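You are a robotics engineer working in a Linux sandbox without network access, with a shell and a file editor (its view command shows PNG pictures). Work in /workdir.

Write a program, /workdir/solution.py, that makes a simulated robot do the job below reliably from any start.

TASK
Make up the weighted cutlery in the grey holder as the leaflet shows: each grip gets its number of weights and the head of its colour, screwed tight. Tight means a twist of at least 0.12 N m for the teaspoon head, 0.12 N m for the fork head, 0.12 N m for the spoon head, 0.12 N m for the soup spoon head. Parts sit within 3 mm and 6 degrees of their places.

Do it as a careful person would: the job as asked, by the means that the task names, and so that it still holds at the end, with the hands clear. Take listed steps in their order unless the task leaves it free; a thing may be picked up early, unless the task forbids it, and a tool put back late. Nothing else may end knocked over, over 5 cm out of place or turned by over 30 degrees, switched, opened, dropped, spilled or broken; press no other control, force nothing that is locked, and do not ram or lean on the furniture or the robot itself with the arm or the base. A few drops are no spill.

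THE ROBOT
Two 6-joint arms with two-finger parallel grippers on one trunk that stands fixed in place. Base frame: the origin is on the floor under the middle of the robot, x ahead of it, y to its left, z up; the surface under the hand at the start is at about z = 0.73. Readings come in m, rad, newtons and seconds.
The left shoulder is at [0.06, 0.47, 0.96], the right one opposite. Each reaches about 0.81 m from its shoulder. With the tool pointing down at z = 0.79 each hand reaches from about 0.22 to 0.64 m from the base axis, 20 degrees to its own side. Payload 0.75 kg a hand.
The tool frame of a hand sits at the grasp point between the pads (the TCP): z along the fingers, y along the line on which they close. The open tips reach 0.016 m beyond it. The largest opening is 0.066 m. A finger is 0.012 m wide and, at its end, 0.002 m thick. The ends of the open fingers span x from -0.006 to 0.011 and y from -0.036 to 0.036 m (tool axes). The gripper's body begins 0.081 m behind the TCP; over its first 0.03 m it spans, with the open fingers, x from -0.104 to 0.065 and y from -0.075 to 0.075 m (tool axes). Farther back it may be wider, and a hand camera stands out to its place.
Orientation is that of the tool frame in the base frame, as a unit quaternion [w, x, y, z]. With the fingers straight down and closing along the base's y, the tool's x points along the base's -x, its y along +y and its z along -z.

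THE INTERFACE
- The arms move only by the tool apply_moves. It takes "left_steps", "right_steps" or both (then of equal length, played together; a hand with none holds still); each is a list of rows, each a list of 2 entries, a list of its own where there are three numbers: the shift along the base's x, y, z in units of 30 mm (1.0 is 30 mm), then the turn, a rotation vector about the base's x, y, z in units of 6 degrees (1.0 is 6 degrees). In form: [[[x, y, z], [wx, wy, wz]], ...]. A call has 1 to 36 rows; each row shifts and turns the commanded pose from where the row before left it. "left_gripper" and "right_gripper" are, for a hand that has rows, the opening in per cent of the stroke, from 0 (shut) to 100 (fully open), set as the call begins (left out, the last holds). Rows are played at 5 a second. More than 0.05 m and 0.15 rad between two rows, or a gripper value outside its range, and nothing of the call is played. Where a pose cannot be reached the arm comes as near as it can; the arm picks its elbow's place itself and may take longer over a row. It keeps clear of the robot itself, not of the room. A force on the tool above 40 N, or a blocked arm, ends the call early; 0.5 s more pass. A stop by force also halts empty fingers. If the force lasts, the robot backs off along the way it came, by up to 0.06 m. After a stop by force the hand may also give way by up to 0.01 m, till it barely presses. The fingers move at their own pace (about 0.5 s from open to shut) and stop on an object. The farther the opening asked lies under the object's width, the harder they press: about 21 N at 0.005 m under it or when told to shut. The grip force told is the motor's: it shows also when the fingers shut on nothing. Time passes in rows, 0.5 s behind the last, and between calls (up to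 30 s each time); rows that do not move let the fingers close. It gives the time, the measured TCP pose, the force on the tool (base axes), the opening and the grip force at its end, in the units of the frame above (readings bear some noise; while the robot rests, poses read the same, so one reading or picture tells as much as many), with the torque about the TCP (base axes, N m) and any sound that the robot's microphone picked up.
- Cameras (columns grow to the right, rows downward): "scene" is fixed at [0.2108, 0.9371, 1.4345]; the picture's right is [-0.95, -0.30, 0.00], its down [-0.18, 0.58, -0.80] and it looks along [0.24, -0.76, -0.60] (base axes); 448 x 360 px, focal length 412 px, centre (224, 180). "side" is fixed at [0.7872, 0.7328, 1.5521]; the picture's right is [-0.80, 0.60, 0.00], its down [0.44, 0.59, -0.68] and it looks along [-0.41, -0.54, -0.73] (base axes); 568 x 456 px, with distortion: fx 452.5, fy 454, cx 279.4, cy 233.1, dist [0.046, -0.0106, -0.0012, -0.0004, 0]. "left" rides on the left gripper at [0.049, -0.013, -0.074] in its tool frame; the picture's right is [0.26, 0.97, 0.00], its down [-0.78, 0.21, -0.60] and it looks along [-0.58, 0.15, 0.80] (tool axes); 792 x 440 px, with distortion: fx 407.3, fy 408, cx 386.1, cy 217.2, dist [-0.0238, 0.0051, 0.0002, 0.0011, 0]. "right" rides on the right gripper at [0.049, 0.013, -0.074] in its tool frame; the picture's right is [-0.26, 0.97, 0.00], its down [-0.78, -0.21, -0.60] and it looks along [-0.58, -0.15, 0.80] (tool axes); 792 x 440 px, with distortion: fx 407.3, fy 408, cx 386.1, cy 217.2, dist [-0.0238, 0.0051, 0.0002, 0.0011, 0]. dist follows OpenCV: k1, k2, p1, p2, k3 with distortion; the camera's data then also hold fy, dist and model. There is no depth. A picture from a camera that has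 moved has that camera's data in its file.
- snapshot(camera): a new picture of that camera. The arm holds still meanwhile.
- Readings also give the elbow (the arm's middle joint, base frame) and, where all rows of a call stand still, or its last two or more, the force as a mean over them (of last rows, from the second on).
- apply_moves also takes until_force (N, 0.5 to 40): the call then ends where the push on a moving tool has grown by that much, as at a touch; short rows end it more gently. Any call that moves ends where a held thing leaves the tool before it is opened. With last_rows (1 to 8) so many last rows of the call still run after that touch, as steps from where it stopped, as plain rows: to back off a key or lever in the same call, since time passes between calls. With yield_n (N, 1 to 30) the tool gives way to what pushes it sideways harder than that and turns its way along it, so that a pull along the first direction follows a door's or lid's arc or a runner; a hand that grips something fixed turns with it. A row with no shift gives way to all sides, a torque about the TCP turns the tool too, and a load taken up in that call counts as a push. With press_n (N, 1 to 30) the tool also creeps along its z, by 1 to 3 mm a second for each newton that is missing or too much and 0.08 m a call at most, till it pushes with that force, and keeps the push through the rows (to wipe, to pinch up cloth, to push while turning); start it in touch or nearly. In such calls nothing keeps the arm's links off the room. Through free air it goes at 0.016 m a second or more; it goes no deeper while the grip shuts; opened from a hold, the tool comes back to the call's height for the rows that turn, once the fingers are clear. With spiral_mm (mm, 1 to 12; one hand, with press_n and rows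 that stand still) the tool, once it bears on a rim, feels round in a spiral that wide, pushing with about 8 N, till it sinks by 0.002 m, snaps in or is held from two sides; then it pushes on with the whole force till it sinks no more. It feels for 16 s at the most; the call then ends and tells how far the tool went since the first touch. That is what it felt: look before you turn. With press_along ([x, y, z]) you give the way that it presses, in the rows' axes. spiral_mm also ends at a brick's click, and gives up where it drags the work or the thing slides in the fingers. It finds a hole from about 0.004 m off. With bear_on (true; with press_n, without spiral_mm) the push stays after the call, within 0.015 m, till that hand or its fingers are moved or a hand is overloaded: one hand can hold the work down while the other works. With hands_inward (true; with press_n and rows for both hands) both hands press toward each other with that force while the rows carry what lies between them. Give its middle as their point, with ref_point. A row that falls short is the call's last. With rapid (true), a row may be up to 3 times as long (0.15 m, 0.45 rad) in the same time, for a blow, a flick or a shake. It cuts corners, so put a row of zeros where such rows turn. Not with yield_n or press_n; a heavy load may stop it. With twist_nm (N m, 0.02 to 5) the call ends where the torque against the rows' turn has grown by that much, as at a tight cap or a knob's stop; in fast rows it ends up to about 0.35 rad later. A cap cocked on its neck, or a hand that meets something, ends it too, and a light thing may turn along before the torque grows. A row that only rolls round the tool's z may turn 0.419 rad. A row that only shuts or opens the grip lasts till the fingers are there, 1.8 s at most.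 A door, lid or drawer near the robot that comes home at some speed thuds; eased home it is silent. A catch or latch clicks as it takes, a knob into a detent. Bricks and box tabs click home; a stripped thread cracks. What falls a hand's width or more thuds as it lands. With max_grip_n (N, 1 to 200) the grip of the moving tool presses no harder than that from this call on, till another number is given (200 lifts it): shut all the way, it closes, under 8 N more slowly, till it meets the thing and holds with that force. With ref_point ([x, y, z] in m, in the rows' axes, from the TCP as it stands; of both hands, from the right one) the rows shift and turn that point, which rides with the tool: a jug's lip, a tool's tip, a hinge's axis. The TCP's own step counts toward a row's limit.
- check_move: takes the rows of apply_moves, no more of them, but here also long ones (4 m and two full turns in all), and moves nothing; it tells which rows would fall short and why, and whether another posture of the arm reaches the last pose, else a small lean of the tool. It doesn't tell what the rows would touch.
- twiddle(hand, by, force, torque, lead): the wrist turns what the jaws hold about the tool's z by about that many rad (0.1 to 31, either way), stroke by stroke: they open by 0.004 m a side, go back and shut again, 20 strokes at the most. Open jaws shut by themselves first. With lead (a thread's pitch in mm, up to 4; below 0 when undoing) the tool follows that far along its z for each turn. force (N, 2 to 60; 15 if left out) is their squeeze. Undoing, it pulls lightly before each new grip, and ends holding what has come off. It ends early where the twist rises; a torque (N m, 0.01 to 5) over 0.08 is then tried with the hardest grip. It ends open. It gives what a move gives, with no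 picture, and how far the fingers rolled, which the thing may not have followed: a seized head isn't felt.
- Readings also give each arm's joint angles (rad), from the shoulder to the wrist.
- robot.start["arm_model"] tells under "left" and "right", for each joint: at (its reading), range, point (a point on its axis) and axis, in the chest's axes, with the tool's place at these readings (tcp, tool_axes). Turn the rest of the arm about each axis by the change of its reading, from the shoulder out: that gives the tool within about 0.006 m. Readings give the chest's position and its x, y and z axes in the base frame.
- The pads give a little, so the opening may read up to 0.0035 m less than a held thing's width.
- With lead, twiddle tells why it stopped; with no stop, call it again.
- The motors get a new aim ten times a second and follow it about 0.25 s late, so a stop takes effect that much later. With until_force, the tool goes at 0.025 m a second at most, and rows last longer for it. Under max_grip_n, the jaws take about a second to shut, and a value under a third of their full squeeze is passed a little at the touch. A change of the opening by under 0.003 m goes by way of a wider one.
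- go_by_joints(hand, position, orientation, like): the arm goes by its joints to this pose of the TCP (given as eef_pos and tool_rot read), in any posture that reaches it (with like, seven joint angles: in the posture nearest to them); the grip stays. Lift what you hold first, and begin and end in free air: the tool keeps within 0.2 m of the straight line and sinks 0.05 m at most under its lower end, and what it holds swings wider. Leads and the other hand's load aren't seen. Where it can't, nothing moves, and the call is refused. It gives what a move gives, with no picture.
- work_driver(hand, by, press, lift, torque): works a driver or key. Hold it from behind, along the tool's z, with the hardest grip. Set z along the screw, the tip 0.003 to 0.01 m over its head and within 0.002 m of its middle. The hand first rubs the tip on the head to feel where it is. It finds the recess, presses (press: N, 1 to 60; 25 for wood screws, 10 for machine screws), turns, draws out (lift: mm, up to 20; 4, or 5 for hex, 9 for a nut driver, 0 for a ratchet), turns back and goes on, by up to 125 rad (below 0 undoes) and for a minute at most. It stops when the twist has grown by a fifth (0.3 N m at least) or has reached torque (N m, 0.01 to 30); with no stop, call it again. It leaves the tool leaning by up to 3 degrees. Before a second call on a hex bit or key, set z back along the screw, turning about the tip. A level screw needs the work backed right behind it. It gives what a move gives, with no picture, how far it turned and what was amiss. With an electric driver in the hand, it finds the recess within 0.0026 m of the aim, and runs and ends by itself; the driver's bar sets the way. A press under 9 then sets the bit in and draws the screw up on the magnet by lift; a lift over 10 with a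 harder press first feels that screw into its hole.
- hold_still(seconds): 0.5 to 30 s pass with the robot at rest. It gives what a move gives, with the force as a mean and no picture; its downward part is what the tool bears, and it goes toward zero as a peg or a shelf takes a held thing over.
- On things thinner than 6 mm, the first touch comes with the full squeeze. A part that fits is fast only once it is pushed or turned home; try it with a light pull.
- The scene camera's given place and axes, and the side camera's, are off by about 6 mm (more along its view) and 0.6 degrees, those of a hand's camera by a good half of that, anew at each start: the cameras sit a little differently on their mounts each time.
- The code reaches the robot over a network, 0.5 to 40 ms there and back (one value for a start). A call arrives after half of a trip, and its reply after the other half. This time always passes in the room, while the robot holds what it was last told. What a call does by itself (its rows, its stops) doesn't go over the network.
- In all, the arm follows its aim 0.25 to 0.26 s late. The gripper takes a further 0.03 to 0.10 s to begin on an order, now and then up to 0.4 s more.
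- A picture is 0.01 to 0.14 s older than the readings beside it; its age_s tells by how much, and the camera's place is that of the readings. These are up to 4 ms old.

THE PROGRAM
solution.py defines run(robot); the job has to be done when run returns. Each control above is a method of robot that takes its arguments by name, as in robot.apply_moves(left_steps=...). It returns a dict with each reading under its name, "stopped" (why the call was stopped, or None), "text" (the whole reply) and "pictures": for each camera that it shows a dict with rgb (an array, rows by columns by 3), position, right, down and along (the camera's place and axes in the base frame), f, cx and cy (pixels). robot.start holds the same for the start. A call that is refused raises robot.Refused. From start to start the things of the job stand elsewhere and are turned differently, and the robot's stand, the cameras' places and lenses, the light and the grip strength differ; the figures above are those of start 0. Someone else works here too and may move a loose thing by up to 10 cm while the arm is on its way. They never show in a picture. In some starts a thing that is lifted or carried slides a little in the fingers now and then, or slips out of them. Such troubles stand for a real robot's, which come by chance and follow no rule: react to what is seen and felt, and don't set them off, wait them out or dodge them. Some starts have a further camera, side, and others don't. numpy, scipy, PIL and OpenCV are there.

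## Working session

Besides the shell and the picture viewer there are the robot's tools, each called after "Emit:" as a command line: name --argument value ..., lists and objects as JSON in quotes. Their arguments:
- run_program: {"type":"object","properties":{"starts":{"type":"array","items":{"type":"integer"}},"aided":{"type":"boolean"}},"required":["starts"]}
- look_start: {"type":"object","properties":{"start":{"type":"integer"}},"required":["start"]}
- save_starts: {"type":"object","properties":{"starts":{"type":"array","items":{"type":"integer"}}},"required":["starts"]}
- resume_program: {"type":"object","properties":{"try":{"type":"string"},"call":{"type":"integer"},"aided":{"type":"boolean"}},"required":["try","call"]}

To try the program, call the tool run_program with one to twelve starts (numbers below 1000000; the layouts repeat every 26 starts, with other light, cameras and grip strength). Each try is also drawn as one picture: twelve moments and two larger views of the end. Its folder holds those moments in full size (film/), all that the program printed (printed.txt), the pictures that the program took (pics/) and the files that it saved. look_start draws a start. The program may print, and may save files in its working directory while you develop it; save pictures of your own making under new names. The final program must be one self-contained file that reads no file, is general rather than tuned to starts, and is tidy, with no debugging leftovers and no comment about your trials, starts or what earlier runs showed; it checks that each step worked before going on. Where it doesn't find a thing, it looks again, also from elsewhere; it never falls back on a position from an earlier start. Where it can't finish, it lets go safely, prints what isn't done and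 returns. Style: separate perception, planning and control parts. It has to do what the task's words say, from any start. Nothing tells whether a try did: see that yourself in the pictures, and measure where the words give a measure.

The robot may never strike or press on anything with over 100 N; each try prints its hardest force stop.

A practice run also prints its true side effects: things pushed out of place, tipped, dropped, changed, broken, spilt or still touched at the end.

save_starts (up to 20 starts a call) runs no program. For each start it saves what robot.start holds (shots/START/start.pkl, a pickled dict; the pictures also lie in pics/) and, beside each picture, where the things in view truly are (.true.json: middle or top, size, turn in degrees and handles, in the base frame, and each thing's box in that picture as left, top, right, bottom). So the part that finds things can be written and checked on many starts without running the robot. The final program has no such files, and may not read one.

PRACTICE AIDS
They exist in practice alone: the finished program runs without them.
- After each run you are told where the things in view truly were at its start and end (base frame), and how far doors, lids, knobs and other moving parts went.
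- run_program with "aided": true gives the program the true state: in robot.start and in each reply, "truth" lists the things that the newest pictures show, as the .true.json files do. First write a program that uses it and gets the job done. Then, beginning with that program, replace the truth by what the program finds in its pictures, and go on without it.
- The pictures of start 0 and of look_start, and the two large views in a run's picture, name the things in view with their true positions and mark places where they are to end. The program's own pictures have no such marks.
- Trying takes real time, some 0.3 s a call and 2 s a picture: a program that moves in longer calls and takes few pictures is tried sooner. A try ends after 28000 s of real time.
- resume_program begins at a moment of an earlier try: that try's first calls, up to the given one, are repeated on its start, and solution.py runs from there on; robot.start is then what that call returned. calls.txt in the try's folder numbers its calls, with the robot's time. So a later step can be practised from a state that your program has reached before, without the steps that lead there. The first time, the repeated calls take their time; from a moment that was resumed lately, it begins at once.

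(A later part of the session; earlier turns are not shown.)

```bash
cd /workdir; cat src/g_job.py; cat src/h_run.py
```

```text
# ======================================================================================
# The job: moving about and looking
# ======================================================================================

class Workshop:
    """The two hands, and what they know of the table."""

    def __init__(self, robot):
        self.arms = [Arm(name, robot.start) for name in HANDS]
        self.hands = {arm: Hand(robot, arm) for arm in self.arms}
        self.world = World({arm.hand: arm for arm in self.arms})
        self.lookouts = {arm: Lookout(arm) for arm in self.arms}
        self.samples = {arm: View(arm, robot.start, robot.start["pictures"][arm.hand]) for arm in self.arms}

    @property
    def room(self):
        return Room.of(self.world)

    def travel(self, hand, goal, opening=None):
        """Goes to a posture by a clear way; the fingers narrow before it and widen at its end."""
        width = hand.width if opening is None else opening
        figure = Figure(hand.arm, width, hand.load, hand.held)
        legs = route(hand.arm, self.room, figure, hand.joints, goal) if np.isfinite(goal).all() else None
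        if legs is None:
            raise Setback("there is no clear way")
        for leg in legs:
            last = leg is legs[-1]
            if not hand.follow(leg, 0.8 if hand.load else 1.0, 2 * last,
                               opening=opening if last or width < hand.width else None):
                raise Setback("the arm was stopped on its way", hand.tool[:3, 3])

    def park(self, hand):
        if np.abs(hand.joints - parking(hand.arm)).max() > 0.2:
            self.travel(hand, parking(hand.arm))

    def take(self, arm):
        """Parks the other hand and gives that of this arm."""
        for hand in self.hands.values():
            if hand.arm is not arm:
                self.park(hand)
        return self.hands[arm]

    def look_over(self, arm, points, count, fading=0.35):
        """Pictures from above that together show the points best."""
        hand, need, views = self.take(arm), np.ones(len(points)), []
        for _ in range(count):
            posture, shown = self.lookouts[arm].choose(self.room, self.samples[arm], points, need)
            need *= fading ** shown
            self.travel(hand, posture, OPEN)
            views.append(hand.look())
        return views

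    def half_table(self, arm):
        table = grid(*[np.arange(low + 0.05, high - 0.05, 0.03) for low, high in TABLE_AREA.T], [TABLE_Z])
        return table[table[:, 1] * np.sign(arm.shoulder[1]) > -0.12]

    def survey(self):
        """Calibrates both arms and their cameras, and finds the things."""
        world, views = self.world, []
        for arm in self.arms:
            views += self.look_over(arm, self.half_table(arm), 6)
            fit_mount(arm, views[-6:])
        world.place_cameras(views)
        world.calibrate(views)
        for arm in self.arms[::-1]:
            points = surface(world.holder)[::12] if world.holder else self.half_table(arm)
            views += self.look_over(arm, points, 2, 1.0)
        if not world.calibrate(views):
            raise Setback("the holder is not to be seen")
        world.leaflet = find_leaflet(views)
        world.take_stock(views)

    def take_in(self, views):
        seen, _ = self.world.update(views)
        for grip in self.world.loose("grip"):
            if not grip.end_known:
                self.world.find_bore(grip, views)
        return seen

    def look_around(self, spot, radius=0.12):
        """Looks at a part of the table anew; gives the known things that were seen."""
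        points = grid(*[np.linspace(-radius, radius, 7) + middle for middle in spot[:2]], [TABLE_Z])
        arm = min(self.arms, key=lambda arm: np.linalg.norm(arm.shoulder - spot))
        return self.take_in(self.look_over(arm, points, 3, 0.6))

    def look_everywhere(self):
        self.take_in([view for arm in self.arms for view in self.look_over(arm, self.half_table(arm), 5)])


# ======================================================================================
# The job: handling a part
# ======================================================================================

TWIST = 0.2


class Handler(Workshop):
    """The steps of taking a part and putting it somewhere. Each checks itself and raises a Setback."""

    def pick_up(self, pick):
        """Takes a part and lifts it a little; gives the hand."""
        thing, world = pick.thing, self.world
        hand, planned = self.take(pick.arm), inverse(thing.pose) @ pick.tool
        self.travel(hand, pick.arm.joints_for(backed(pick.tool)), opening_for(thing))
        view = hand.look()
        found = world.measure(view, thing)
        if found is None:
            world.replace(thing, None)
            raise Setback(f"the {thing} is not where it was", thing.middle)
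        _, new = world.update([view])
        if found is not thing or new:
            raise Setback(f"things have shifted by the {thing}")
        tool = view.local(thing.pose) @ planned
        hand.straight(shifted(tool, EZ * 3 * MM))
        note("arrive", difference(hand.tool, tool) * U)
        hand.home_in(tool, 1.3 * MM)
        held = inverse(hand.tool) @ tool @ pick.held
        held[1, 3] = 0.0
        hand.shut()
        note("pick", thing, difference(hand.tool, tool) * U, "width", hand.width)
        if not hand.grips(thing):
            hand.open(opening_for(thing))
            hand.straight(backed(hand.tool))
            raise Setback(f"the {thing} was not gripped", thing.middle)
        world.replace(thing, None)
        hand.load, hand.held = thing, held
        hand.straight(shifted(hand.tool, EZ * LIFT), rest=2)
        self.check_hold(hand)
        return hand

    def check_hold(self, hand):
        """Looks how the part sits in the fingers; gives the view."""
        if not hand.grips(hand.load):
            raise Setback(f"the {hand.load} has slipped", hand.tool[:3, 3])
        view = hand.look()
        seen = self.world.held_pose(view, hand.load, hand.held)
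        note("held", None if seen is None else difference(seen, hand.held) * U)
        hand.held = hand.held if seen is None else seen
        return view

    def aim(self, hand, place):
        """Brings the held part over its place and looks; gives the pose that the part is to have."""
        thing, world = hand.load, self.world
        for _ in range(3):
            tools, scores = place.choices(hand.arm, self.room, thing, hand.held)
            if not np.isfinite(scores.max()):
                raise Setback(f"the {thing} can't be brought to its place as it is held")
            goal, before = tools[scores.argmax()], hand.held
            self.travel(hand, hand.arm.joints_for(shifted(goal, EZ * place.hover)))
            view = self.check_hold(hand)
            carried_part = [Thing(thing.kind, thing.colour, hand.tool @ hand.held)]
            world.update([view], carried_part)
            target = place.pose
            if place.anchor and place.anchor.kind == "grip":
                seen = world.present_pose(view, place.anchor, freedom(1.2, 2, 1, 0.3), carried_part)
                note("anchor", None if seen is None else difference(seen @ place.offset, target) * U, view.jitter * U)
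                target = target if seen is None else shifted(target, difference(seen @ place.offset, target)[3:])
            if np.linalg.norm(difference(hand.held, before) * [0.1, 0.1, 0.1, 1, 1, 1]) < 7 * MM:
                spin = heading((inverse(place.pose) @ goal @ before)[:3, 0])
                return view.local(target @ pose(about(EZ, spin)))
        raise Setback(f"the {thing} keeps sliding in the fingers")

    def lower(self, hand, target, depth):
        """Lines the held part up just over an opening and lowers it; says whether it went all the way."""
        goal, foot = target @ inverse(hand.held), hand.held[:3, 3]
        mouth, inside = target[:3, 3] + EZ * depth, min(depth, 8 * MM)
        hand.straight(shifted(goal, EZ * (depth + 7 * MM)))
        note("arrive", difference(hand.tool, goal) * U)
        miss = hand.line_up(foot, mouth, 0.7 * MM if depth else 3 * MM)
        short = hand.dip(foot, mouth[2] - inside, 1 * MM)
        note("in", miss / MM, short / MM, (carried(hand.tool, foot) - mouth) / MM, difference(hand.tool, goal)[:3] / DEG, hand.reading[hand.name + "_force"])
        if depth > inside and short < 3.5 * MM:
            hand.straight(goal, pace=0.25)
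            short = hand.dip(foot, target[2, 3], 1 * MM)
            note("down", difference(hand.tool, goal) * U, hand.reading[hand.name + "_force"])
        if short > 3.5 * MM and depth:
            hand.straight(shifted(hand.tool, EZ * (mouth[2] + 8 * MM - carried(hand.tool, foot)[2])))
            return False
        return True

    def put_down(self, hand, place):
        """Leaves the held part at a place and backs away; gives the pose at which it was left."""
        thing = hand.load
        for _ in range(3):
            if self.lower(hand, self.aim(hand, place), place.depth):
                break
        else:
            raise Setback(f"the {thing} does not go in")
        if not hand.grips(thing):
            raise Setback(f"the {thing} has slipped", hand.tool[:3, 3])
        left_at = hand.tool @ hand.held
        if place.turn:
            pressed = shifted(hand.tool, -EZ * 4 * MM)
            hand.trace(arc(pressed, left_at[:3, 3], -place.turn), 0.5)
        hand.open(opening_for(thing))
        note("open", hand.reading["text"].split("heard")[1:])
        hand.straight(backed(hand.tool, 30 * MM), rest=2)
        return left_at

    def confirm(self, hand, thing):
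        """Makes sure that a part that has been let go is where it should be."""
        world = self.world
        world.things.append(thing)
        seen = thing in world.update([hand.look()])[0] or thing in self.look_around(thing.middle, 0.05)
        off = difference(thing.pose, thing.guess)
        note("confirm", thing, seen, off * U)
        if not seen or thing.seated and (np.linalg.norm(off[:2]) > 5 * DEG or np.linalg.norm(off[3:]) > 5 * MM):
            world.replace(thing, None)
            raise Setback(f"the {thing} is not where it was left", thing.middle)

    def set_aside(self, hand, place):
        thing = hand.load
        left_at = self.put_down(hand, place)
        upright = pose(about(EZ, heading(left_at[:3, 0])), [*left_at[:2, 3], TABLE_Z])
        self.confirm(hand, Thing(thing.kind, thing.colour, upright))

    def free_hands(self):
        """Sets down what a hand still holds, and opens a hand that has lost its part."""
        for hand in self.hands.values():
            thing = hand.load
            if thing and hand.width > 5 * MM:
                for place in free_places(self.room, thing.kind):
                    if np.isfinite(place.choices(hand.arm, self.room, thing, hand.held)[1].max()):
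                        return self.set_aside(hand, place)
                raise Setback(f"there is no place for the {thing}")
            if thing:
                hand.open(opening_for(thing))

    def recover(self, setback):
        """After a setback: frees the hands and looks at the places where things may have changed."""
        spots = []
        for _ in range(4):
            note("SETBACK", setback, setback.near)
            spots += [] if setback.near is None else [setback.near]
            try:
                self.free_hands()
                while spots:
                    self.look_around(spots.pop())
                return
            except Setback as further:
                setback = further
        raise setback

    def turn_home(self, hand, strokes, head, gap):
        """Turns a head stroke by stroke from the gap that it has; says whether it came up tight."""
        def tool(azimuth):
            return shifted(head @ tool_on_part(strokes.grasp, azimuth), -EZ * min(sunk, gap))

        sunk, stops, span = 0.0, 0, strokes.first - strokes.last
        middle = azimuth = (strokes.first + strokes.last) / 2
        hand.straight(tool(middle), rest=0)
        while stops < 2 and sunk < gap + 1.5 * THREAD_PITCH:
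            hand.trace(shifted(tool(np.linspace(azimuth, strokes.first, 30)), EZ * 2 * MM), 1.0, 2)
            hand.home_in(tool(strokes.first), 2.5 * MM)
            hand.shut()
            before = hand.tool
            note("  shut", hand.width, difference(hand.tool, tool(strokes.first)) * U)
            if abs(hand.width + 1 * MM - 2 * COLLAR_RADIUS) > 3 * MM:
                hand.open(SCREW_OPENING)
                azimuth = strokes.first
                break
            done = hand.trace(tool(np.linspace(strokes.first, strokes.last, 30)), 0.8, 1, twist_nm=TWIST)
            turn = -difference(hand.tool, before)[2]
            r = hand.reading
            note("  stroke", round(turn / DEG), "of", round(span / DEG), "sunk", sunk / MM, difference(hand.tool, tool(strokes.first - turn)) * U, r[hand.name + "_force"], r[hand.name + "_torque"], r["text"].split("heard")[1:])
            stops = 0 if done else stops + 1 if turn < 35 * DEG else 1
            sunk += THREAD_PITCH * turn / (2 * np.pi)
            azimuth = strokes.first - turn
            hand.open(SCREW_OPENING)
        hand.trace(tool(np.linspace(azimuth, middle, 30)), 1.0, 0)
        hand.straight(backed(tool(middle)), rest=2)
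        return stops == 2

    def screw(self, grip, head):
        """Screws a head that stands on its grip home and tight; gives its new record."""
        world, tight = self.world, False
        strokes = plan_strokes(self.arms, self.room.without(head), grip)
        if strokes is None:
            raise Setback(f"there is no room to turn the {head}")
        note("strokes", strokes.arm.hand, strokes.grasp.lean / DEG, strokes.first / DEG, strokes.last / DEG)
        hand = self.take(strokes.arm)
        entry = backed(head_on(grip, THREAD_LENGTH).pose @ tool_on_part(strokes.grasp, (strokes.first + strokes.last) / 2))
        self.travel(hand, hand.arm.joints_for(entry), SCREW_OPENING)
        for _ in range(4):
            view = hand.look()
            world.replace(head, None)
            world.update([view], [head])
            head, gap = world.head_gap(view, grip)
            world.things.append(head)
            note("gap", None if gap is None else gap / MM, tight)
            if gap is None:
                raise Setback(f"the {head} can't be made out")
            if tight and gap < 1.2 * MM:
                return head
            tight = self.turn_home(hand, strokes, view.local(head.pose), max(gap, 0.0))
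        raise Setback(f"the {head} does not come up tight")
# ======================================================================================
# The job: its steps in the leaflet's order
# ======================================================================================

class Job(Handler):
    """Grips, then weights, then heads; each step is tried again after a setback."""

    def __init__(self, robot):
        super().__init__(robot)
        self.grips = {}
        self.weights = dict.fromkeys(RECIPE, 0)
        self.heads = {}
        self.tight = set()
        self.given_up = 0
        self.first_colours = []

    def missing(self):
        """How many of the parts that are still needed are not known, or not well enough."""
        known = [t for t in self.world.things if t.kind in ("grip", "head") and t.end_known]
        needed = sum(RECIPE.values()) - sum(self.weights.values())
        return 2 * len(RECIPE) - len(known) + max(needed - len(self.world.loose("weight")), 0)

    def complete_stock(self):
        """Looks for parts that have gone out of sight, before the hands work among them."""
        for _ in range(3):
            if self.missing() <= self.given_up:
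                break
            note("MISSING", self.missing(), [str(t) for t in self.world.things if t.kind != "weight"], len(self.world.loose("weight")))
            unclear = [grip for grip in self.world.loose("grip") if not grip.end_known]
            if unclear:
                self.look_around(unclear[0].middle)
            else:
                self.look_everywhere()
        self.given_up = self.missing()

    def persist(self, step, *arguments):
        """Repeats a step until it says that it is done."""
        failures = 0
        for _ in range(16):
            try:
                self.complete_stock()
                if step(*arguments):
                    return
            except Setback as setback:
                failures += 1
                if failures > 8:
                    raise
                self.recover(setback)
        raise Setback("a step does not come to an end")

    def carry_out(self, pick, place):
        """Makes a planned move; gives the hand if the part has not merely been set aside."""
        note("PLAN", pick.thing, pick.thing.pose[:2, 3], pick.arm.hand, "lean", round(np.arccos(np.clip(-pick.tool[2, 2], -1, 1)) / DEG), "direct" if place.anchor else place.pose[:2, 3])
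        hand = self.pick_up(pick)
        if place.anchor is None:
            self.set_aside(hand, place)
            return None
        self.put_down(hand, place)
        return hand

    def plan(self, errands, name):
        """The next move for one of some (part, place) pairs."""
        errands = [(thing, place) for thing, place in errands if thing.end_known]
        if not errands:
            self.given_up = 0
            raise Setback(f"{name} is not to be found")
        move = Mover(self.world).towards(errands)
        if move is None:
            raise Setback(f"there is no way to bring {name}", errands[0][0].middle)
        return move

    def clear_the_way(self):
        """Moves one part that would be walled in later, but for one grip, which is to go in first."""
        mover = Mover(self.world)
        parts = mover.walled_in()
        self.first_colours = [part.colour for part in parts if part.kind == "grip"][:1]
        move = mover.clearing([part for part in parts if part.kind != "grip" or part.colour not in self.first_colours])
        if move:
            self.carry_out(*move)
        return move is None

    def seat_grip(self):
        waiting = [colour for colour in RECIPE if colour not in self.grips]
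        due = [colour for colour in self.first_colours if colour in waiting] or waiting
        pick, place = self.plan([(grip, Place.socket(self.world.holder, colour))
                                 for colour in due for grip in self.world.loose("grip", colour)], "a grip")
        hand = self.carry_out(pick, place)
        if hand:
            grip = Thing("grip", pick.thing.colour, place.pose, freedom(1.5, 3, 1, 0.5))
            grip.seated = True
            self.confirm(hand, grip)
            self.grips[grip.colour] = grip
        return hand is not None

    def add_weight(self, colour):
        weights = sorted(self.world.loose("weight"), key=lambda weight: -weight.pose[1, 3])
        place = Place.bore(self.grips[colour], "weight")
        hand = self.carry_out(*self.plan([(weight, place) for weight in weights], "a weight"))
        if hand:
            self.weights[colour] += 1
        return hand is not None

    def fit_head(self, grip):
        colour = grip.colour
        if colour not in self.heads:
            errands = [(head, Place.bore(grip, "head")) for head in self.world.loose("head", colour)]
            hand = self.carry_out(*self.plan(errands, f"the {colour} head"))
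            if hand is None:
                return False
            head = head_on(grip, THREAD_LENGTH)
            self.confirm(hand, head)
            self.heads[colour] = head
            checkpoint(self, "on_" + colour)
        self.screw(grip, next(t for t in self.world.things if t.kind == "head" and t.colour == colour))
        self.tight.add(colour)
        return True

    def work(self):
        if self.world.holder is None:
            self.survey()
            checkpoint(self, "survey")
        if not self.grips:
            self.persist(self.clear_the_way)
        while len(self.grips) < len(RECIPE):
            self.persist(self.seat_grip)
            checkpoint(self, f"grip{len(self.grips)}")
        for colour, count in RECIPE.items():
            while self.weights[colour] < count:
                self.persist(self.add_weight, colour)
                checkpoint(self, f"weight_{colour}{self.weights[colour]}")
        room = self.room.without(*self.world.loose("head"))
        for grip in head_order(self.arms, room, [grip for grip in self.grips.values() if grip.colour not in self.tight]):
            self.persist(self.fit_head, grip)
            checkpoint(self, "head_" + grip.colour)

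    def withdraw(self):
        """Lets go of anything held and takes both hands clear."""
        self.free_hands()
        for hand in self.hands.values():
            self.park(hand)

    def left_undone(self):
        return ([f"the {colour} grip is not seated" for colour in RECIPE if colour not in self.grips]
                + [f"the {colour} grip has {self.weights[colour]} of {count} weights"
                   for colour, count in RECIPE.items() if self.weights[colour] != count]
                + [f"the {colour} head is not screwed tight" for colour in RECIPE if colour not in self.tight])


def finish(job, robot):
    for stage in (job.work, job.withdraw):
        try:
            stage()
        except (Setback, robot.Refused) as reason:
            print("Stopped:", reason)
    undone = job.left_undone()
    print("Not done: " + "; ".join(undone) if undone else "Done.")
```

```bash
cd /workdir; cat src/d_world.py
```

```text
# ======================================================================================
# Perception: the things on the table and the arms' errors, estimated together
# ======================================================================================

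Sighting = namedtuple("Sighting", "view thing relative weights target")
JITTER = np.r_[np.full(3, 0.07 * DEG), np.full(3, 0.35 * MM)]
SIGHTING_FLOOR = np.r_[np.full(3, 0.1 * DEG), np.full(3, 0.15 * MM)]
HALF_WIDTH = {"grip": GRIP_SIDE / 2, "weight": WEIGHT_RADIUS, "head": COLLAR_RADIUS}


def freedom(tilt, yaw, level, height):
    """A spread for a twist, given in degrees and mm."""
    return np.array([tilt * DEG, tilt * DEG, yaw * DEG, level * MM, level * MM, height * MM])


class Thing:
    """Something on the table. Its pose may depart from the first guess by about its spread."""

    def __init__(self, kind, colour, frame, spread=None):
        self.kind, self.colour, self.shape = kind, colour, make_shape(kind, colour)
        self.pose = self.guess = frame
        self.spread = self.resting_spread() if spread is None else spread
        self.seated = False
        self.end_known = kind != "grip" or self.upright
        self.misses = 0

    def __str__(self):
        return f"{self.colour} {self.kind}"

    @property
    def upright(self):
        return self.pose[2, 2] > 0.8

    @property
    def middle(self):
        return carried(self.pose, self.shape.middle)

    def frames(self):
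        """The thing's pose and, for a lying one that looks the same either way, that pose end for end."""
        flipped = self.pose @ pose(about(EX, np.pi), 2 * self.shape.middle)
        return [self.pose] + [flipped] * (not self.upright and (self.kind == "weight" or not self.end_known))

    def cone(self, view):
        """The direction of the thing from a camera and the angle within which it lies."""
        offset = self.middle - view.camera[:3, 3]
        return unit(offset), np.arcsin(min((self.shape.radius + 5 * MM) / np.linalg.norm(offset), 1.0))

    def overlaps(self, other, view):
        (own, own_angle), (their, their_angle) = self.cone(view), other.cone(view)
        return own @ their > np.cos(own_angle + their_angle)

    def may_show_in(self, view):
        place = carried(inverse(view.camera), self.middle)
        return place[2] > 0 and view.contains(view.project(place),
                                              -view.focal[0] * self.shape.radius / max(place[2], 0.02))

    def resting_spread(self):
        if not self.upright:
            return freedom(6 if self.kind == "head" else 1, 60, 100, 3)
        if self.kind == "head":
            return freedom(0.7, 0.1, 100, 5)
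        return freedom(0.1, 0.1 if self.kind == "weight" else 60, 100, 0.15)

    def loose_spread(self):
        """How far the thing may seem off in one picture, through the camera's errors and its own."""
        return np.minimum(self.spread + freedom(0.7, 0, 3, 2), freedom(10, 15, 8, 4))


def postures(kind):
    """Ways in which a thing can rest on the table: its turn and the height of its middle."""
    middle = make_shape(kind, "wood").middle[2]
    yaws = {"grip": np.arange(0, 90, 22.5), "rack": np.arange(-90, 90, 7.5)}.get(kind, [0])
    standing = [(about(EZ, yaw * DEG), middle + base) for yaw in yaws for base in (0, PLATE_TOP)[:1 + (kind == "head")]]
    yaws = {"grip": np.arange(0, 180, 10), "head": np.arange(0, 360, 30), "weight": np.arange(0, 180, 30)}
    return standing + [(about(EZ, yaw * DEG) @ about(EY, np.pi / 2), HALF_WIDTH[kind])
                       for yaw in yaws.get(kind, [])]


def head_on(grip, gap=0.0):
    """The head of a grip, that far from home."""
    head = Thing("head", grip.colour, grip.pose @ pose(place=EZ * (GRIP_LENGTH - STUB_LENGTH + gap)),
                 freedom(1.5, 0.1, 2, 3))
    head.seated = True
    return head


def silhouette(view, things, tint):
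    """The pixels that these things cover with a tint."""
    mask, back = np.zeros(view.tints.shape, np.uint8), inverse(view.camera)
    for points in (carried(back @ thing.pose, corners) for thing in things
                   for corners, own in thing.shape.pieces if own == tint):
        if points[:, 2].min() > 0.01:
            hull = cv2.convexHull(np.round(view.project(points) * 4).astype(np.int32))
            cv2.fillConvexPoly(mask, hull, 1, shift=2)
    return mask


def blobs(mask, least):
    """The pixel lists of a mask's larger patches, largest first."""
    mask = cv2.morphologyEx(mask.astype(np.uint8), cv2.MORPH_OPEN, np.ones((3, 3), np.uint8))
    count, labels, stats, _ = cv2.connectedComponentsWithStats(mask, connectivity=4)
    order = [k for k in np.argsort(-stats[:, 4]) if k > 0 and stats[k, 4] >= least]
    return [cv2.findNonZero((labels == k).astype(np.uint8)).reshape(-1, 2) for k in order]


def holder_guesses(view):
    """Poses of the holder that pairs of its coloured labels suggest."""
    labels = []
    for colour in RECIPE:
        for pixels in blobs(cv2.dilate((view.tints == TINT[colour]).astype(np.uint8), np.ones((3, 3))), 150):
            points = view.on_level(pixels, TABLE_Z + PLATE_TOP)[:, :2].astype(np.float32)
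            middle, sides, _ = cv2.minAreaRect(points)
            if 45 * MM < max(sides) < 75 * MM and 11 * MM < min(sides) < 26 * MM:
                labels.append((label_place(colour)[:2], np.array(middle)))
    guesses = []
    for own, seen in labels:
        for own_other, seen_other in labels:
            gap = own[1] - own_other[1]
            if gap > 0 and abs(np.linalg.norm(seen - seen_other) / gap - 1) < 0.15:
                turn = about(EZ, heading(seen - seen_other) - np.pi / 2)
                place = (seen + seen_other - turn[:2, :2] @ (own + own_other)) / 2
                guesses.append((gap, pose(turn, [*place, TABLE_Z])))
    return [frame for _, frame in sorted(guesses, key=lambda guess: -guess[0])[:3]]


def raised_points(views):
    """Places of distinct marks that two views agree on and that lie above the table."""
    finder, matcher = cv2.SIFT_create(700), cv2.BFMatcher()
    marks = []
    for view in views:
        keys, descriptors = finder.detectAndCompute(cv2.cvtColor(view.rgb, cv2.COLOR_RGB2GRAY), None)
        if len(keys) > 10:
            rays = unit(view.rays(np.array([key.pt for key in keys]))) @ view.camera[:3, :3].T
            marks.append((view.camera[:3, 3], rays, descriptors))
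    points = [np.zeros((0, 3))]
    for index, (eye, rays, descriptors) in enumerate(marks):
        for other_eye, other_rays, other_descriptors in marks[:index]:
            pairs = [(best.queryIdx, best.trainIdx) for best, second
                     in matcher.knnMatch(descriptors, other_descriptors, 2) if best.distance < 0.8 * second.distance]
            pairs = np.array(pairs, int).reshape(-1, 2)
            a, b = rays[pairs[:, 0]], other_rays[pairs[:, 1]]
            normal = np.cross(a, b)
            square = np.sum(normal ** 2, 1) + 1e-12
            found = eye + a * (np.sum(np.cross(other_eye - eye, b) * normal, 1) / square)[:, None]
            points.append(found[(np.abs(unit(normal) @ (other_eye - eye)) < 4 * MM) & (square > 0.03)])
    points = np.concatenate(points)
    low, high = np.r_[TABLE_AREA[0], TABLE_Z + 0.045], np.r_[TABLE_AREA[1] + [0.15, 0], TABLE_Z + 0.3]
    return points[np.all((points > low) & (points < high), 1)]


def find_leaflet(views):
    """The corners of the standing leaflet, on the safe side, from the marks printed on it."""
    points = raised_points(views)
    if len(points) < 30:
        return None
    turns = about(EZ, np.arange(-45, 45.1, 1.0) * DEG) @ about(EY, LEAFLET_LEAN)
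    depths = np.sort(turns[..., 0] @ points.T)
    counts = np.array([np.searchsorted(row, row + 8 * MM) - np.arange(len(row)) for row in depths])
    best, start = np.unravel_index(counts.argmax(), counts.shape)
    normal, across, upward = turns[best].T
    sheet = points[np.abs(points @ normal - depths[best, start] - 4 * MM) < 5 * MM]
    if len(sheet) < 30:
        return None
    foot = sheet.mean(0) - upward * (sheet[:, 2].mean() - TABLE_Z) / upward[2]
    first, last = np.percentile((sheet - foot) @ across, [1, 99])
    ends = min(first - 0.02, last - LEAFLET_SIZE[0]), max(last + 0.02, first + LEAFLET_SIZE[0])
    return foot + grid(ends, [0, LEAFLET_SIZE[1]]) @ np.array([across, upward])


class World:
    """All that the pictures have shown."""

    def __init__(self, arms):
        self.arms = arms
        self.things, self.sightings = [], []
        self.holder = self.leaflet = None

    def loose(self, kind, colour=None):
        return [t for t in self.things if t.kind == kind and colour in (None, t.colour) and not t.seated]

    def replace(self, old, new):
        """Old sightings stay with the old record, where they still tell about the arms."""
        self.things = [t for t in self.things if t is not old] + ([new] if new else [])

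    def hiding(self, view, thing, apart, held):
        """The solids that may hide a thing in a view, in the camera's frame, and their tints."""
        back = inverse(view.camera)
        others = [t for t in [*self.things, *held] if t is not thing and t is not apart and t.overlaps(thing, view)]
        solids = [view.finger_solids()] + [planes_in(back @ t.pose, t.shape.solids) for t in others]
        tints = [np.full(len(solids[0]), DARK)] + [t.shape.tints for t in others]
        return np.concatenate(solids), np.concatenate(tints)

    def fit(self, thing, views, search, spread=None, apart=None, held=()):
        sights = [(view, view.camera, self.hiding(view, thing, apart, held)) for view in views]
        return Fit(thing.shape, thing.pose, thing.loose_spread() if spread is None else spread, sights, search)

    def record(self, view, thing, fit, index=0):
        weights, target = fit.evidence(index)
        turn = np.kron(np.eye(2), view.camera[:3, :3])
        white = np.linalg.inv(np.linalg.cholesky(np.eye(6) + (weights * SIGHTING_FLOOR ** 2) @ weights.T))
        self.sightings = [s for s in self.sightings if s.view is not view or s.thing is not thing]
        self.sightings.append(Sighting(view, thing, inverse(view.camera) @ fit.pose,
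                                       white @ weights @ turn, white @ target))

    def track(self, view, search=5 * MM, held=()):
        """Looks for the known things where they should be; returns the fits of those that were."""
        found = {}
        for thing in self.things:
            if thing.may_show_in(view):
                fit = self.fit(thing, [view], search, held=held)
                if fit.convincing:
                    self.record(view, thing, fit)
                    thing.misses, found[thing] = 0, fit
                elif fit.expected.sum() >= 20 and fit.quality < 0.25:
                    thing.misses += 1
        return found

    def update(self, views, held=()):
        """Takes in new views; gives the things that were seen again, and those that are new."""
        seen = {thing for view in views for thing in self.track(view, held=held)}
        self.solve()
        self.place_cameras(views)
        self.things = [t for t in self.things if t.misses < 2 or t.seated or t.kind not in HALF_WIDTH]
        new = [] if held else self.discover(views)
        if new:
            self.solve()
        return seen, new

    def measure(self, view, thing):
        """Fits a loose part afresh in a close view; gives its record, a new one if it has shifted, or None."""
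        yaws = (0, -30, 30) if thing.kind == "grip" and thing.upright else (0,)
        trials = [Thing(thing.kind, thing.colour, nudged(thing.pose, freedom(0, yaw, 0, 0))) for yaw in yaws]
        spread = np.minimum(thing.resting_spread() + freedom(0.3, 0, 0, 1), freedom(8, 20, 12, 4))
        fits = [self.fit(trial, [view], search, spread, apart=thing)
                for trial, search in [(trials[0], 3 * MM)] + [(trial, 10 * MM) for trial in trials]]
        fit = fits[0] if fits[0].quality > 0.8 else max(fits, key=lambda fit: fit.quality)
        if not fit.convincing:
            return None
        ends = np.array([0.0, 2 * thing.shape.middle[2]])[:, None] * EZ
        shift = np.linalg.norm((carried(fit.pose, ends) - carried(thing.pose, ends))[:, :2], axis=1).max()
        yaw = abs(difference(fit.pose, thing.pose)[2]) * (thing.kind == "grip")
        if shift > 3.5 * MM or yaw > 6 * DEG:
            moved = Thing(thing.kind, thing.colour,
                          nudged(thing.guess, difference(fit.pose, thing.guess) * [0, 0, 1, 1, 1, 0]))
            moved.pose, moved.end_known = fit.pose, thing.end_known
            self.replace(thing, moved)
            thing = moved
        self.record(view, thing, fit)
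        return thing

    def present_pose(self, view, thing, spread, held=()):
        """Where a thing that has some play is in this very view, or None if it can't be made out."""
        fit = self.fit(thing, [view], 5 * MM, spread, held=held)
        return fit.pose if fit.convincing else None

    def head_gap(self, view, grip):
        """A grip's head as a view from the side shows it, and how far it is from home, or None for that."""
        trials = [head_on(grip, share * THREAD_LENGTH) for share in (0.0, 0.5, 1.0)]
        fit = max((self.fit(head, [view], 4 * MM, freedom(1.5, 0.1, 2, 2)) for head in trials),
                  key=lambda fit: fit.quality)
        if not fit.convincing:
            return trials[-1], None
        gap = (inverse(trials[0].pose) @ fit.pose)[2, 3]
        return head_on(grip, gap), gap

    def held_pose(self, view, thing, expected):
        """Where a held part is in the tool frame, as seen near where it is expected, or None."""
        camera = view.arm.camera_mount()
        probe = Thing(thing.kind, thing.colour, view.camera @ inverse(camera) @ expected)
        sights = [(view, camera, self.hiding(view, probe, None, ()))]
        best = None
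        for tilt, shift, search in ((2, 1.2, 2), (6, 4, 5), (15, 10, 12)):
            spread = np.r_[np.array([0.7, tilt, 0.7]) * DEG, np.array([shift, 0.7, shift]) * MM]
            fit = Fit(thing.shape, expected, spread, sights, search * MM)
            if best is None or fit.matched.sum() > best.matched.sum() + 2:
                best = fit
            if best.quality >= 0.8:
                break
        return best.pose if best.convincing else None

    def find_bore(self, grip, views):
        """Turns the record of a lying grip so that its z points to the end with the bore, if that shows."""
        ring, evidence = lathe([(1, 0)], 12), 0.0
        for view, (height, sign) in itertools.product(views, ((0, -1), (GRIP_LENGTH, 1))):
            placed = inverse(view.camera) @ grip.pose
            places = carried(placed, np.r_[6 * MM * ring, 11.5 * MM * ring] + EZ * height)
            pixels, facing = view.project(places), -sign * placed[:3, 2] @ unit(places[0])
            solids = self.hiding(view, grip, None, ())[0]
            hidden = np.any(ray_depths(places / places[:, 2:], solids) < places[:, 2:])
            if facing > 0.3 and view.contains(pixels).all() and not hidden:
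                inner, outer = view.sample(view.rgb, pixels[None])[0].max(1).reshape(2, -1).astype(float)
                darkness = np.percentile(inner, 25) / (np.median(outer) + 1)
                evidence += sign * np.clip(0.8 - darkness, -0.15, 0.4) * facing
        if abs(evidence) > 0.06:
            turned = Thing("grip", grip.colour, grip.frames()[int(evidence < 0)])
            turned.end_known = True
            self.replace(grip, turned)

    def sight_holder(self, view):
        """Finds the holder in a view by its labels, however far off the camera still is."""
        for frame in holder_guesses(view):
            candidate = Thing("holder", "grey", frame)
            fit = self.fit(candidate, [view], 8 * MM, freedom(4, 4, 20, 20), apart=self.holder)
            if fit.convincing and fit.matched.sum() >= 80:
                if self.holder is None:
                    self.holder = candidate
                    self.things.append(candidate)
                self.record(view, self.holder, fit)
                return True
        return False

    def behind_leaflet(self, view, point):
        if self.leaflet is None:
            return False
        corner, eye = self.leaflet[0], view.camera[:3, 3]
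        sides = np.c_[self.leaflet[1] - corner, self.leaflet[2] - corner, eye - point]
        shares = np.linalg.solve(sides, eye - corner)
        return bool(np.all((shares > 0) & (shares < 1)))

    def candidates(self, view, pixels, tint):
        """The things and postures whose silhouettes best match a patch of a tint."""
        kinds = [("rack", "wood")] * (tint == WOOD) + [("weight", "brass")] * (tint == GOLD)
        done = [(t.kind, t.colour) for t in self.things if t.seated]
        kinds += [(kind, colour) for kind in ("grip", "head") for colour in RECIPE
                  if TINT[colour] == tint and (kind, colour) not in done]
        ranked = []
        for kind, colour in kinds:
            shape = make_shape(kind, colour)
            for turn, height in postures(kind):
                middle = view.on_level(pixels.mean(0), TABLE_Z + height)
                inside = np.all((middle[:2] > TABLE_AREA[0]) & (middle[:2] < TABLE_AREA[1]))
                if inside and not self.behind_leaflet(view, middle):
                    thing = Thing(kind, colour, pose(turn, middle - turn @ shape.middle))
                    mask = silhouette(view, [thing], tint)
                    shared = np.count_nonzero(mask[pixels[:, 1], pixels[:, 0]])
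                    overlap = shared / (cv2.countNonZero(mask) + len(pixels) - shared)
                    ranked.append((overlap + 0.1 * thing.upright, thing))
        ranked.sort(key=lambda entry: -entry[0])
        return [thing for overlap, thing in ranked[:4] if overlap > 0.55]

    def discover(self, views, agreement=0.62):
        """Adds things for the coloured patches that no known thing accounts for."""
        found = []
        for view in views:
            for tint in (WOOD, RED, GREEN, BLUE, GOLD):
                if tint == WOOD and self.loose("rack"):
                    continue
                known = cv2.dilate(silhouette(view, self.things, tint), np.ones((7, 7)))
                for pixels in blobs((view.tints == tint) & (known == 0), 1500 if tint == WOOD else 70):
                    thing = self.identify(self.candidates(view, pixels, tint), view, views, agreement)
                    found += [thing] if thing else []
        return found

    def identify(self, candidates, source, views, agreement):
        """Keeps the candidate that the views bear out best, if they agree on it well enough."""
        trials = []
        for thing in candidates:
            spread = np.minimum(thing.spread, freedom(6, 20, 15, 5))
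            first = self.fit(thing, [source], 7 * MM, spread)
            if first.quality >= 0.55 and first.matched.sum() >= 8:
                thing.pose = first.pose
                showing = [view for view in views if view is source or thing.may_show_in(view)]
                trials.append((thing, showing, self.fit(thing, showing, 6 * MM, spread)))
        if not trials:
            return None
        thing, views, fit = max(trials, key=lambda trial: trial[2].quality + 0.05 * trial[0].upright)
        thing.pose = fit.pose
        views = [view for view, count in zip(views, fit.expected) if count >= 12]
        singles = [self.fit(thing, [view], 5 * MM) for view in views]
        good = [single.convincing for single in singles]
        sure = sum(good) >= 2 and np.mean(good) >= 0.6 or good == [True] and singles[0].beyond_doubt
        if not sure or fit.quality < agreement:
            return None
        if thing.kind != "weight":
            self.things = [t for t in self.things if t not in self.loose(thing.kind, thing.colour)]
        self.things.append(thing)
        for view, single in zip(views, singles):
            if single.convincing:
                self.record(view, thing, single)
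        return thing

    def review(self, views, agreement=0.65):
        """Strikes out the parts that the views, taken together, do not bear out."""
        for thing in self.loose("weight") + self.loose("grip") + self.loose("head"):
            showing = [view for view in views if thing.may_show_in(view)]
            if showing and self.fit(thing, showing, 2 * MM).quality < agreement:
                self.replace(thing, None)
                self.sightings = [s for s in self.sightings if s.thing is not thing]

    def solve(self, rounds=2):
        """Adjusts the arms' errors, each view's jitter and the things' poses to all sightings."""
        if not self.sightings:
            return
        views = list(dict.fromkeys(s.view for s in self.sightings))
        things = list(dict.fromkeys(s.thing for s in self.sightings))
        arms = list(self.arms.values())
        by_view = np.array([views.index(s.view) for s in self.sightings])
        by_thing = np.array([things.index(s.thing) for s in self.sightings])
        by_arm = np.array([arms.index(s.view.arm) for s in self.sightings])
        relative, weights, target = (np.array([s[k] for s in self.sightings]) for k in (2, 3, 4))
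        first_thing = 18 * len(arms) + 6 * len(views)
        columns = np.c_[18 * by_arm[:, None] + np.arange(18), 18 * len(arms) + 6 * by_view[:, None] + np.arange(6),
                        first_thing + 6 * by_thing[:, None] + np.arange(6)]
        spreads = np.concatenate([JITTER] * len(views) + [t.spread for t in things])
        prior = sparse.block_diag([arm.information for arm in arms] + [sparse.diags(spreads ** -2.0)], "csr")
        for _ in range(rounds):
            cameras, slopes = (part[by_view] for part in self.place_cameras(views))
            poses = np.array([t.pose for t in things])[by_thing]
            misfit = times(weights, difference(inverse(cameras) @ poses, relative)) - target
            on_thing = weights @ np.kron(np.eye(2), transposed(cameras[:, :3, :3]))
            on_view = -on_thing
            on_view[..., :3] += on_thing[..., 3:] @ cross_matrix(poses[:, :3, 3] - cameras[:, :3, 3])
            trust = (1 + np.sum(misfit ** 2, 1) / 16) ** -0.5
            entries = np.concatenate([on_view @ slopes, on_view, on_thing], 2) * trust[:, None, None]
            table = sparse.csr_matrix((entries.ravel(), np.repeat(columns, 6, 0).ravel(),
                                       np.arange(0, entries.size + 1, 30)), (misfit.size, prior.shape[0]))
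            drift = np.concatenate([arm.errors - arm.prior for arm in arms] + [view.jitter for view in views]
                                   + [difference(t.pose, t.guess) for t in things])
            pull = table.T @ (misfit * trust[:, None]).ravel() + prior @ drift
            step = -spsolve((table.T @ table + prior).tocsc(), pull)
            for arm, change in zip(arms, step[:18 * len(arms)].reshape(-1, 18)):
                arm.errors = arm.errors + change
            for view, change in zip(views, step[18 * len(arms):first_thing].reshape(-1, 6)):
                view.jitter = view.jitter + change
            for thing, change in zip(things, step[first_thing:].reshape(-1, 6)):
                thing.pose = nudged(thing.pose, change)
        self.place_cameras(views)

    def place_cameras(self, views):
        """Brings the views' camera poses up to date; returns them and their slopes in the arms' errors."""
        cameras, slopes = np.zeros((len(views), 4, 4)), np.zeros((len(views), 6, 18))
        for arm in self.arms.values():
            own = [k for k, view in enumerate(views) if view.arm is arm]
            if own:
                cameras[own], slopes[own] = arm.camera(np.array([views[k].joints for k in own]),
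                                                       np.array([views[k].read for k in own]))
        cameras = nudged(cameras, np.array([view.jitter for view in views]))
        for view, camera in zip(views, cameras):
            view.camera = camera
        return cameras, slopes

    def calibrate(self, views):
        """Learns the arms' errors from the holder alone; says whether each arm has seen it."""
        seen = [view for view in views if self.sight_holder(view)]
        self.solve(25)
        self.place_cameras(views)
        return all(any(view.arm is arm for view in seen) for arm in self.arms.values())

    def take_stock(self, views):
        """Finds all things in a series of views, in two passes; the first sharpens the cameras' poses."""
        for agreement in (0.0, 0.62):
            self.discover(views, agreement)
            for view in views:
                self.track(view, 7 * MM)
            self.solve(6)
            self.place_cameras(views)
            if not agreement:
                self.review(views)
```

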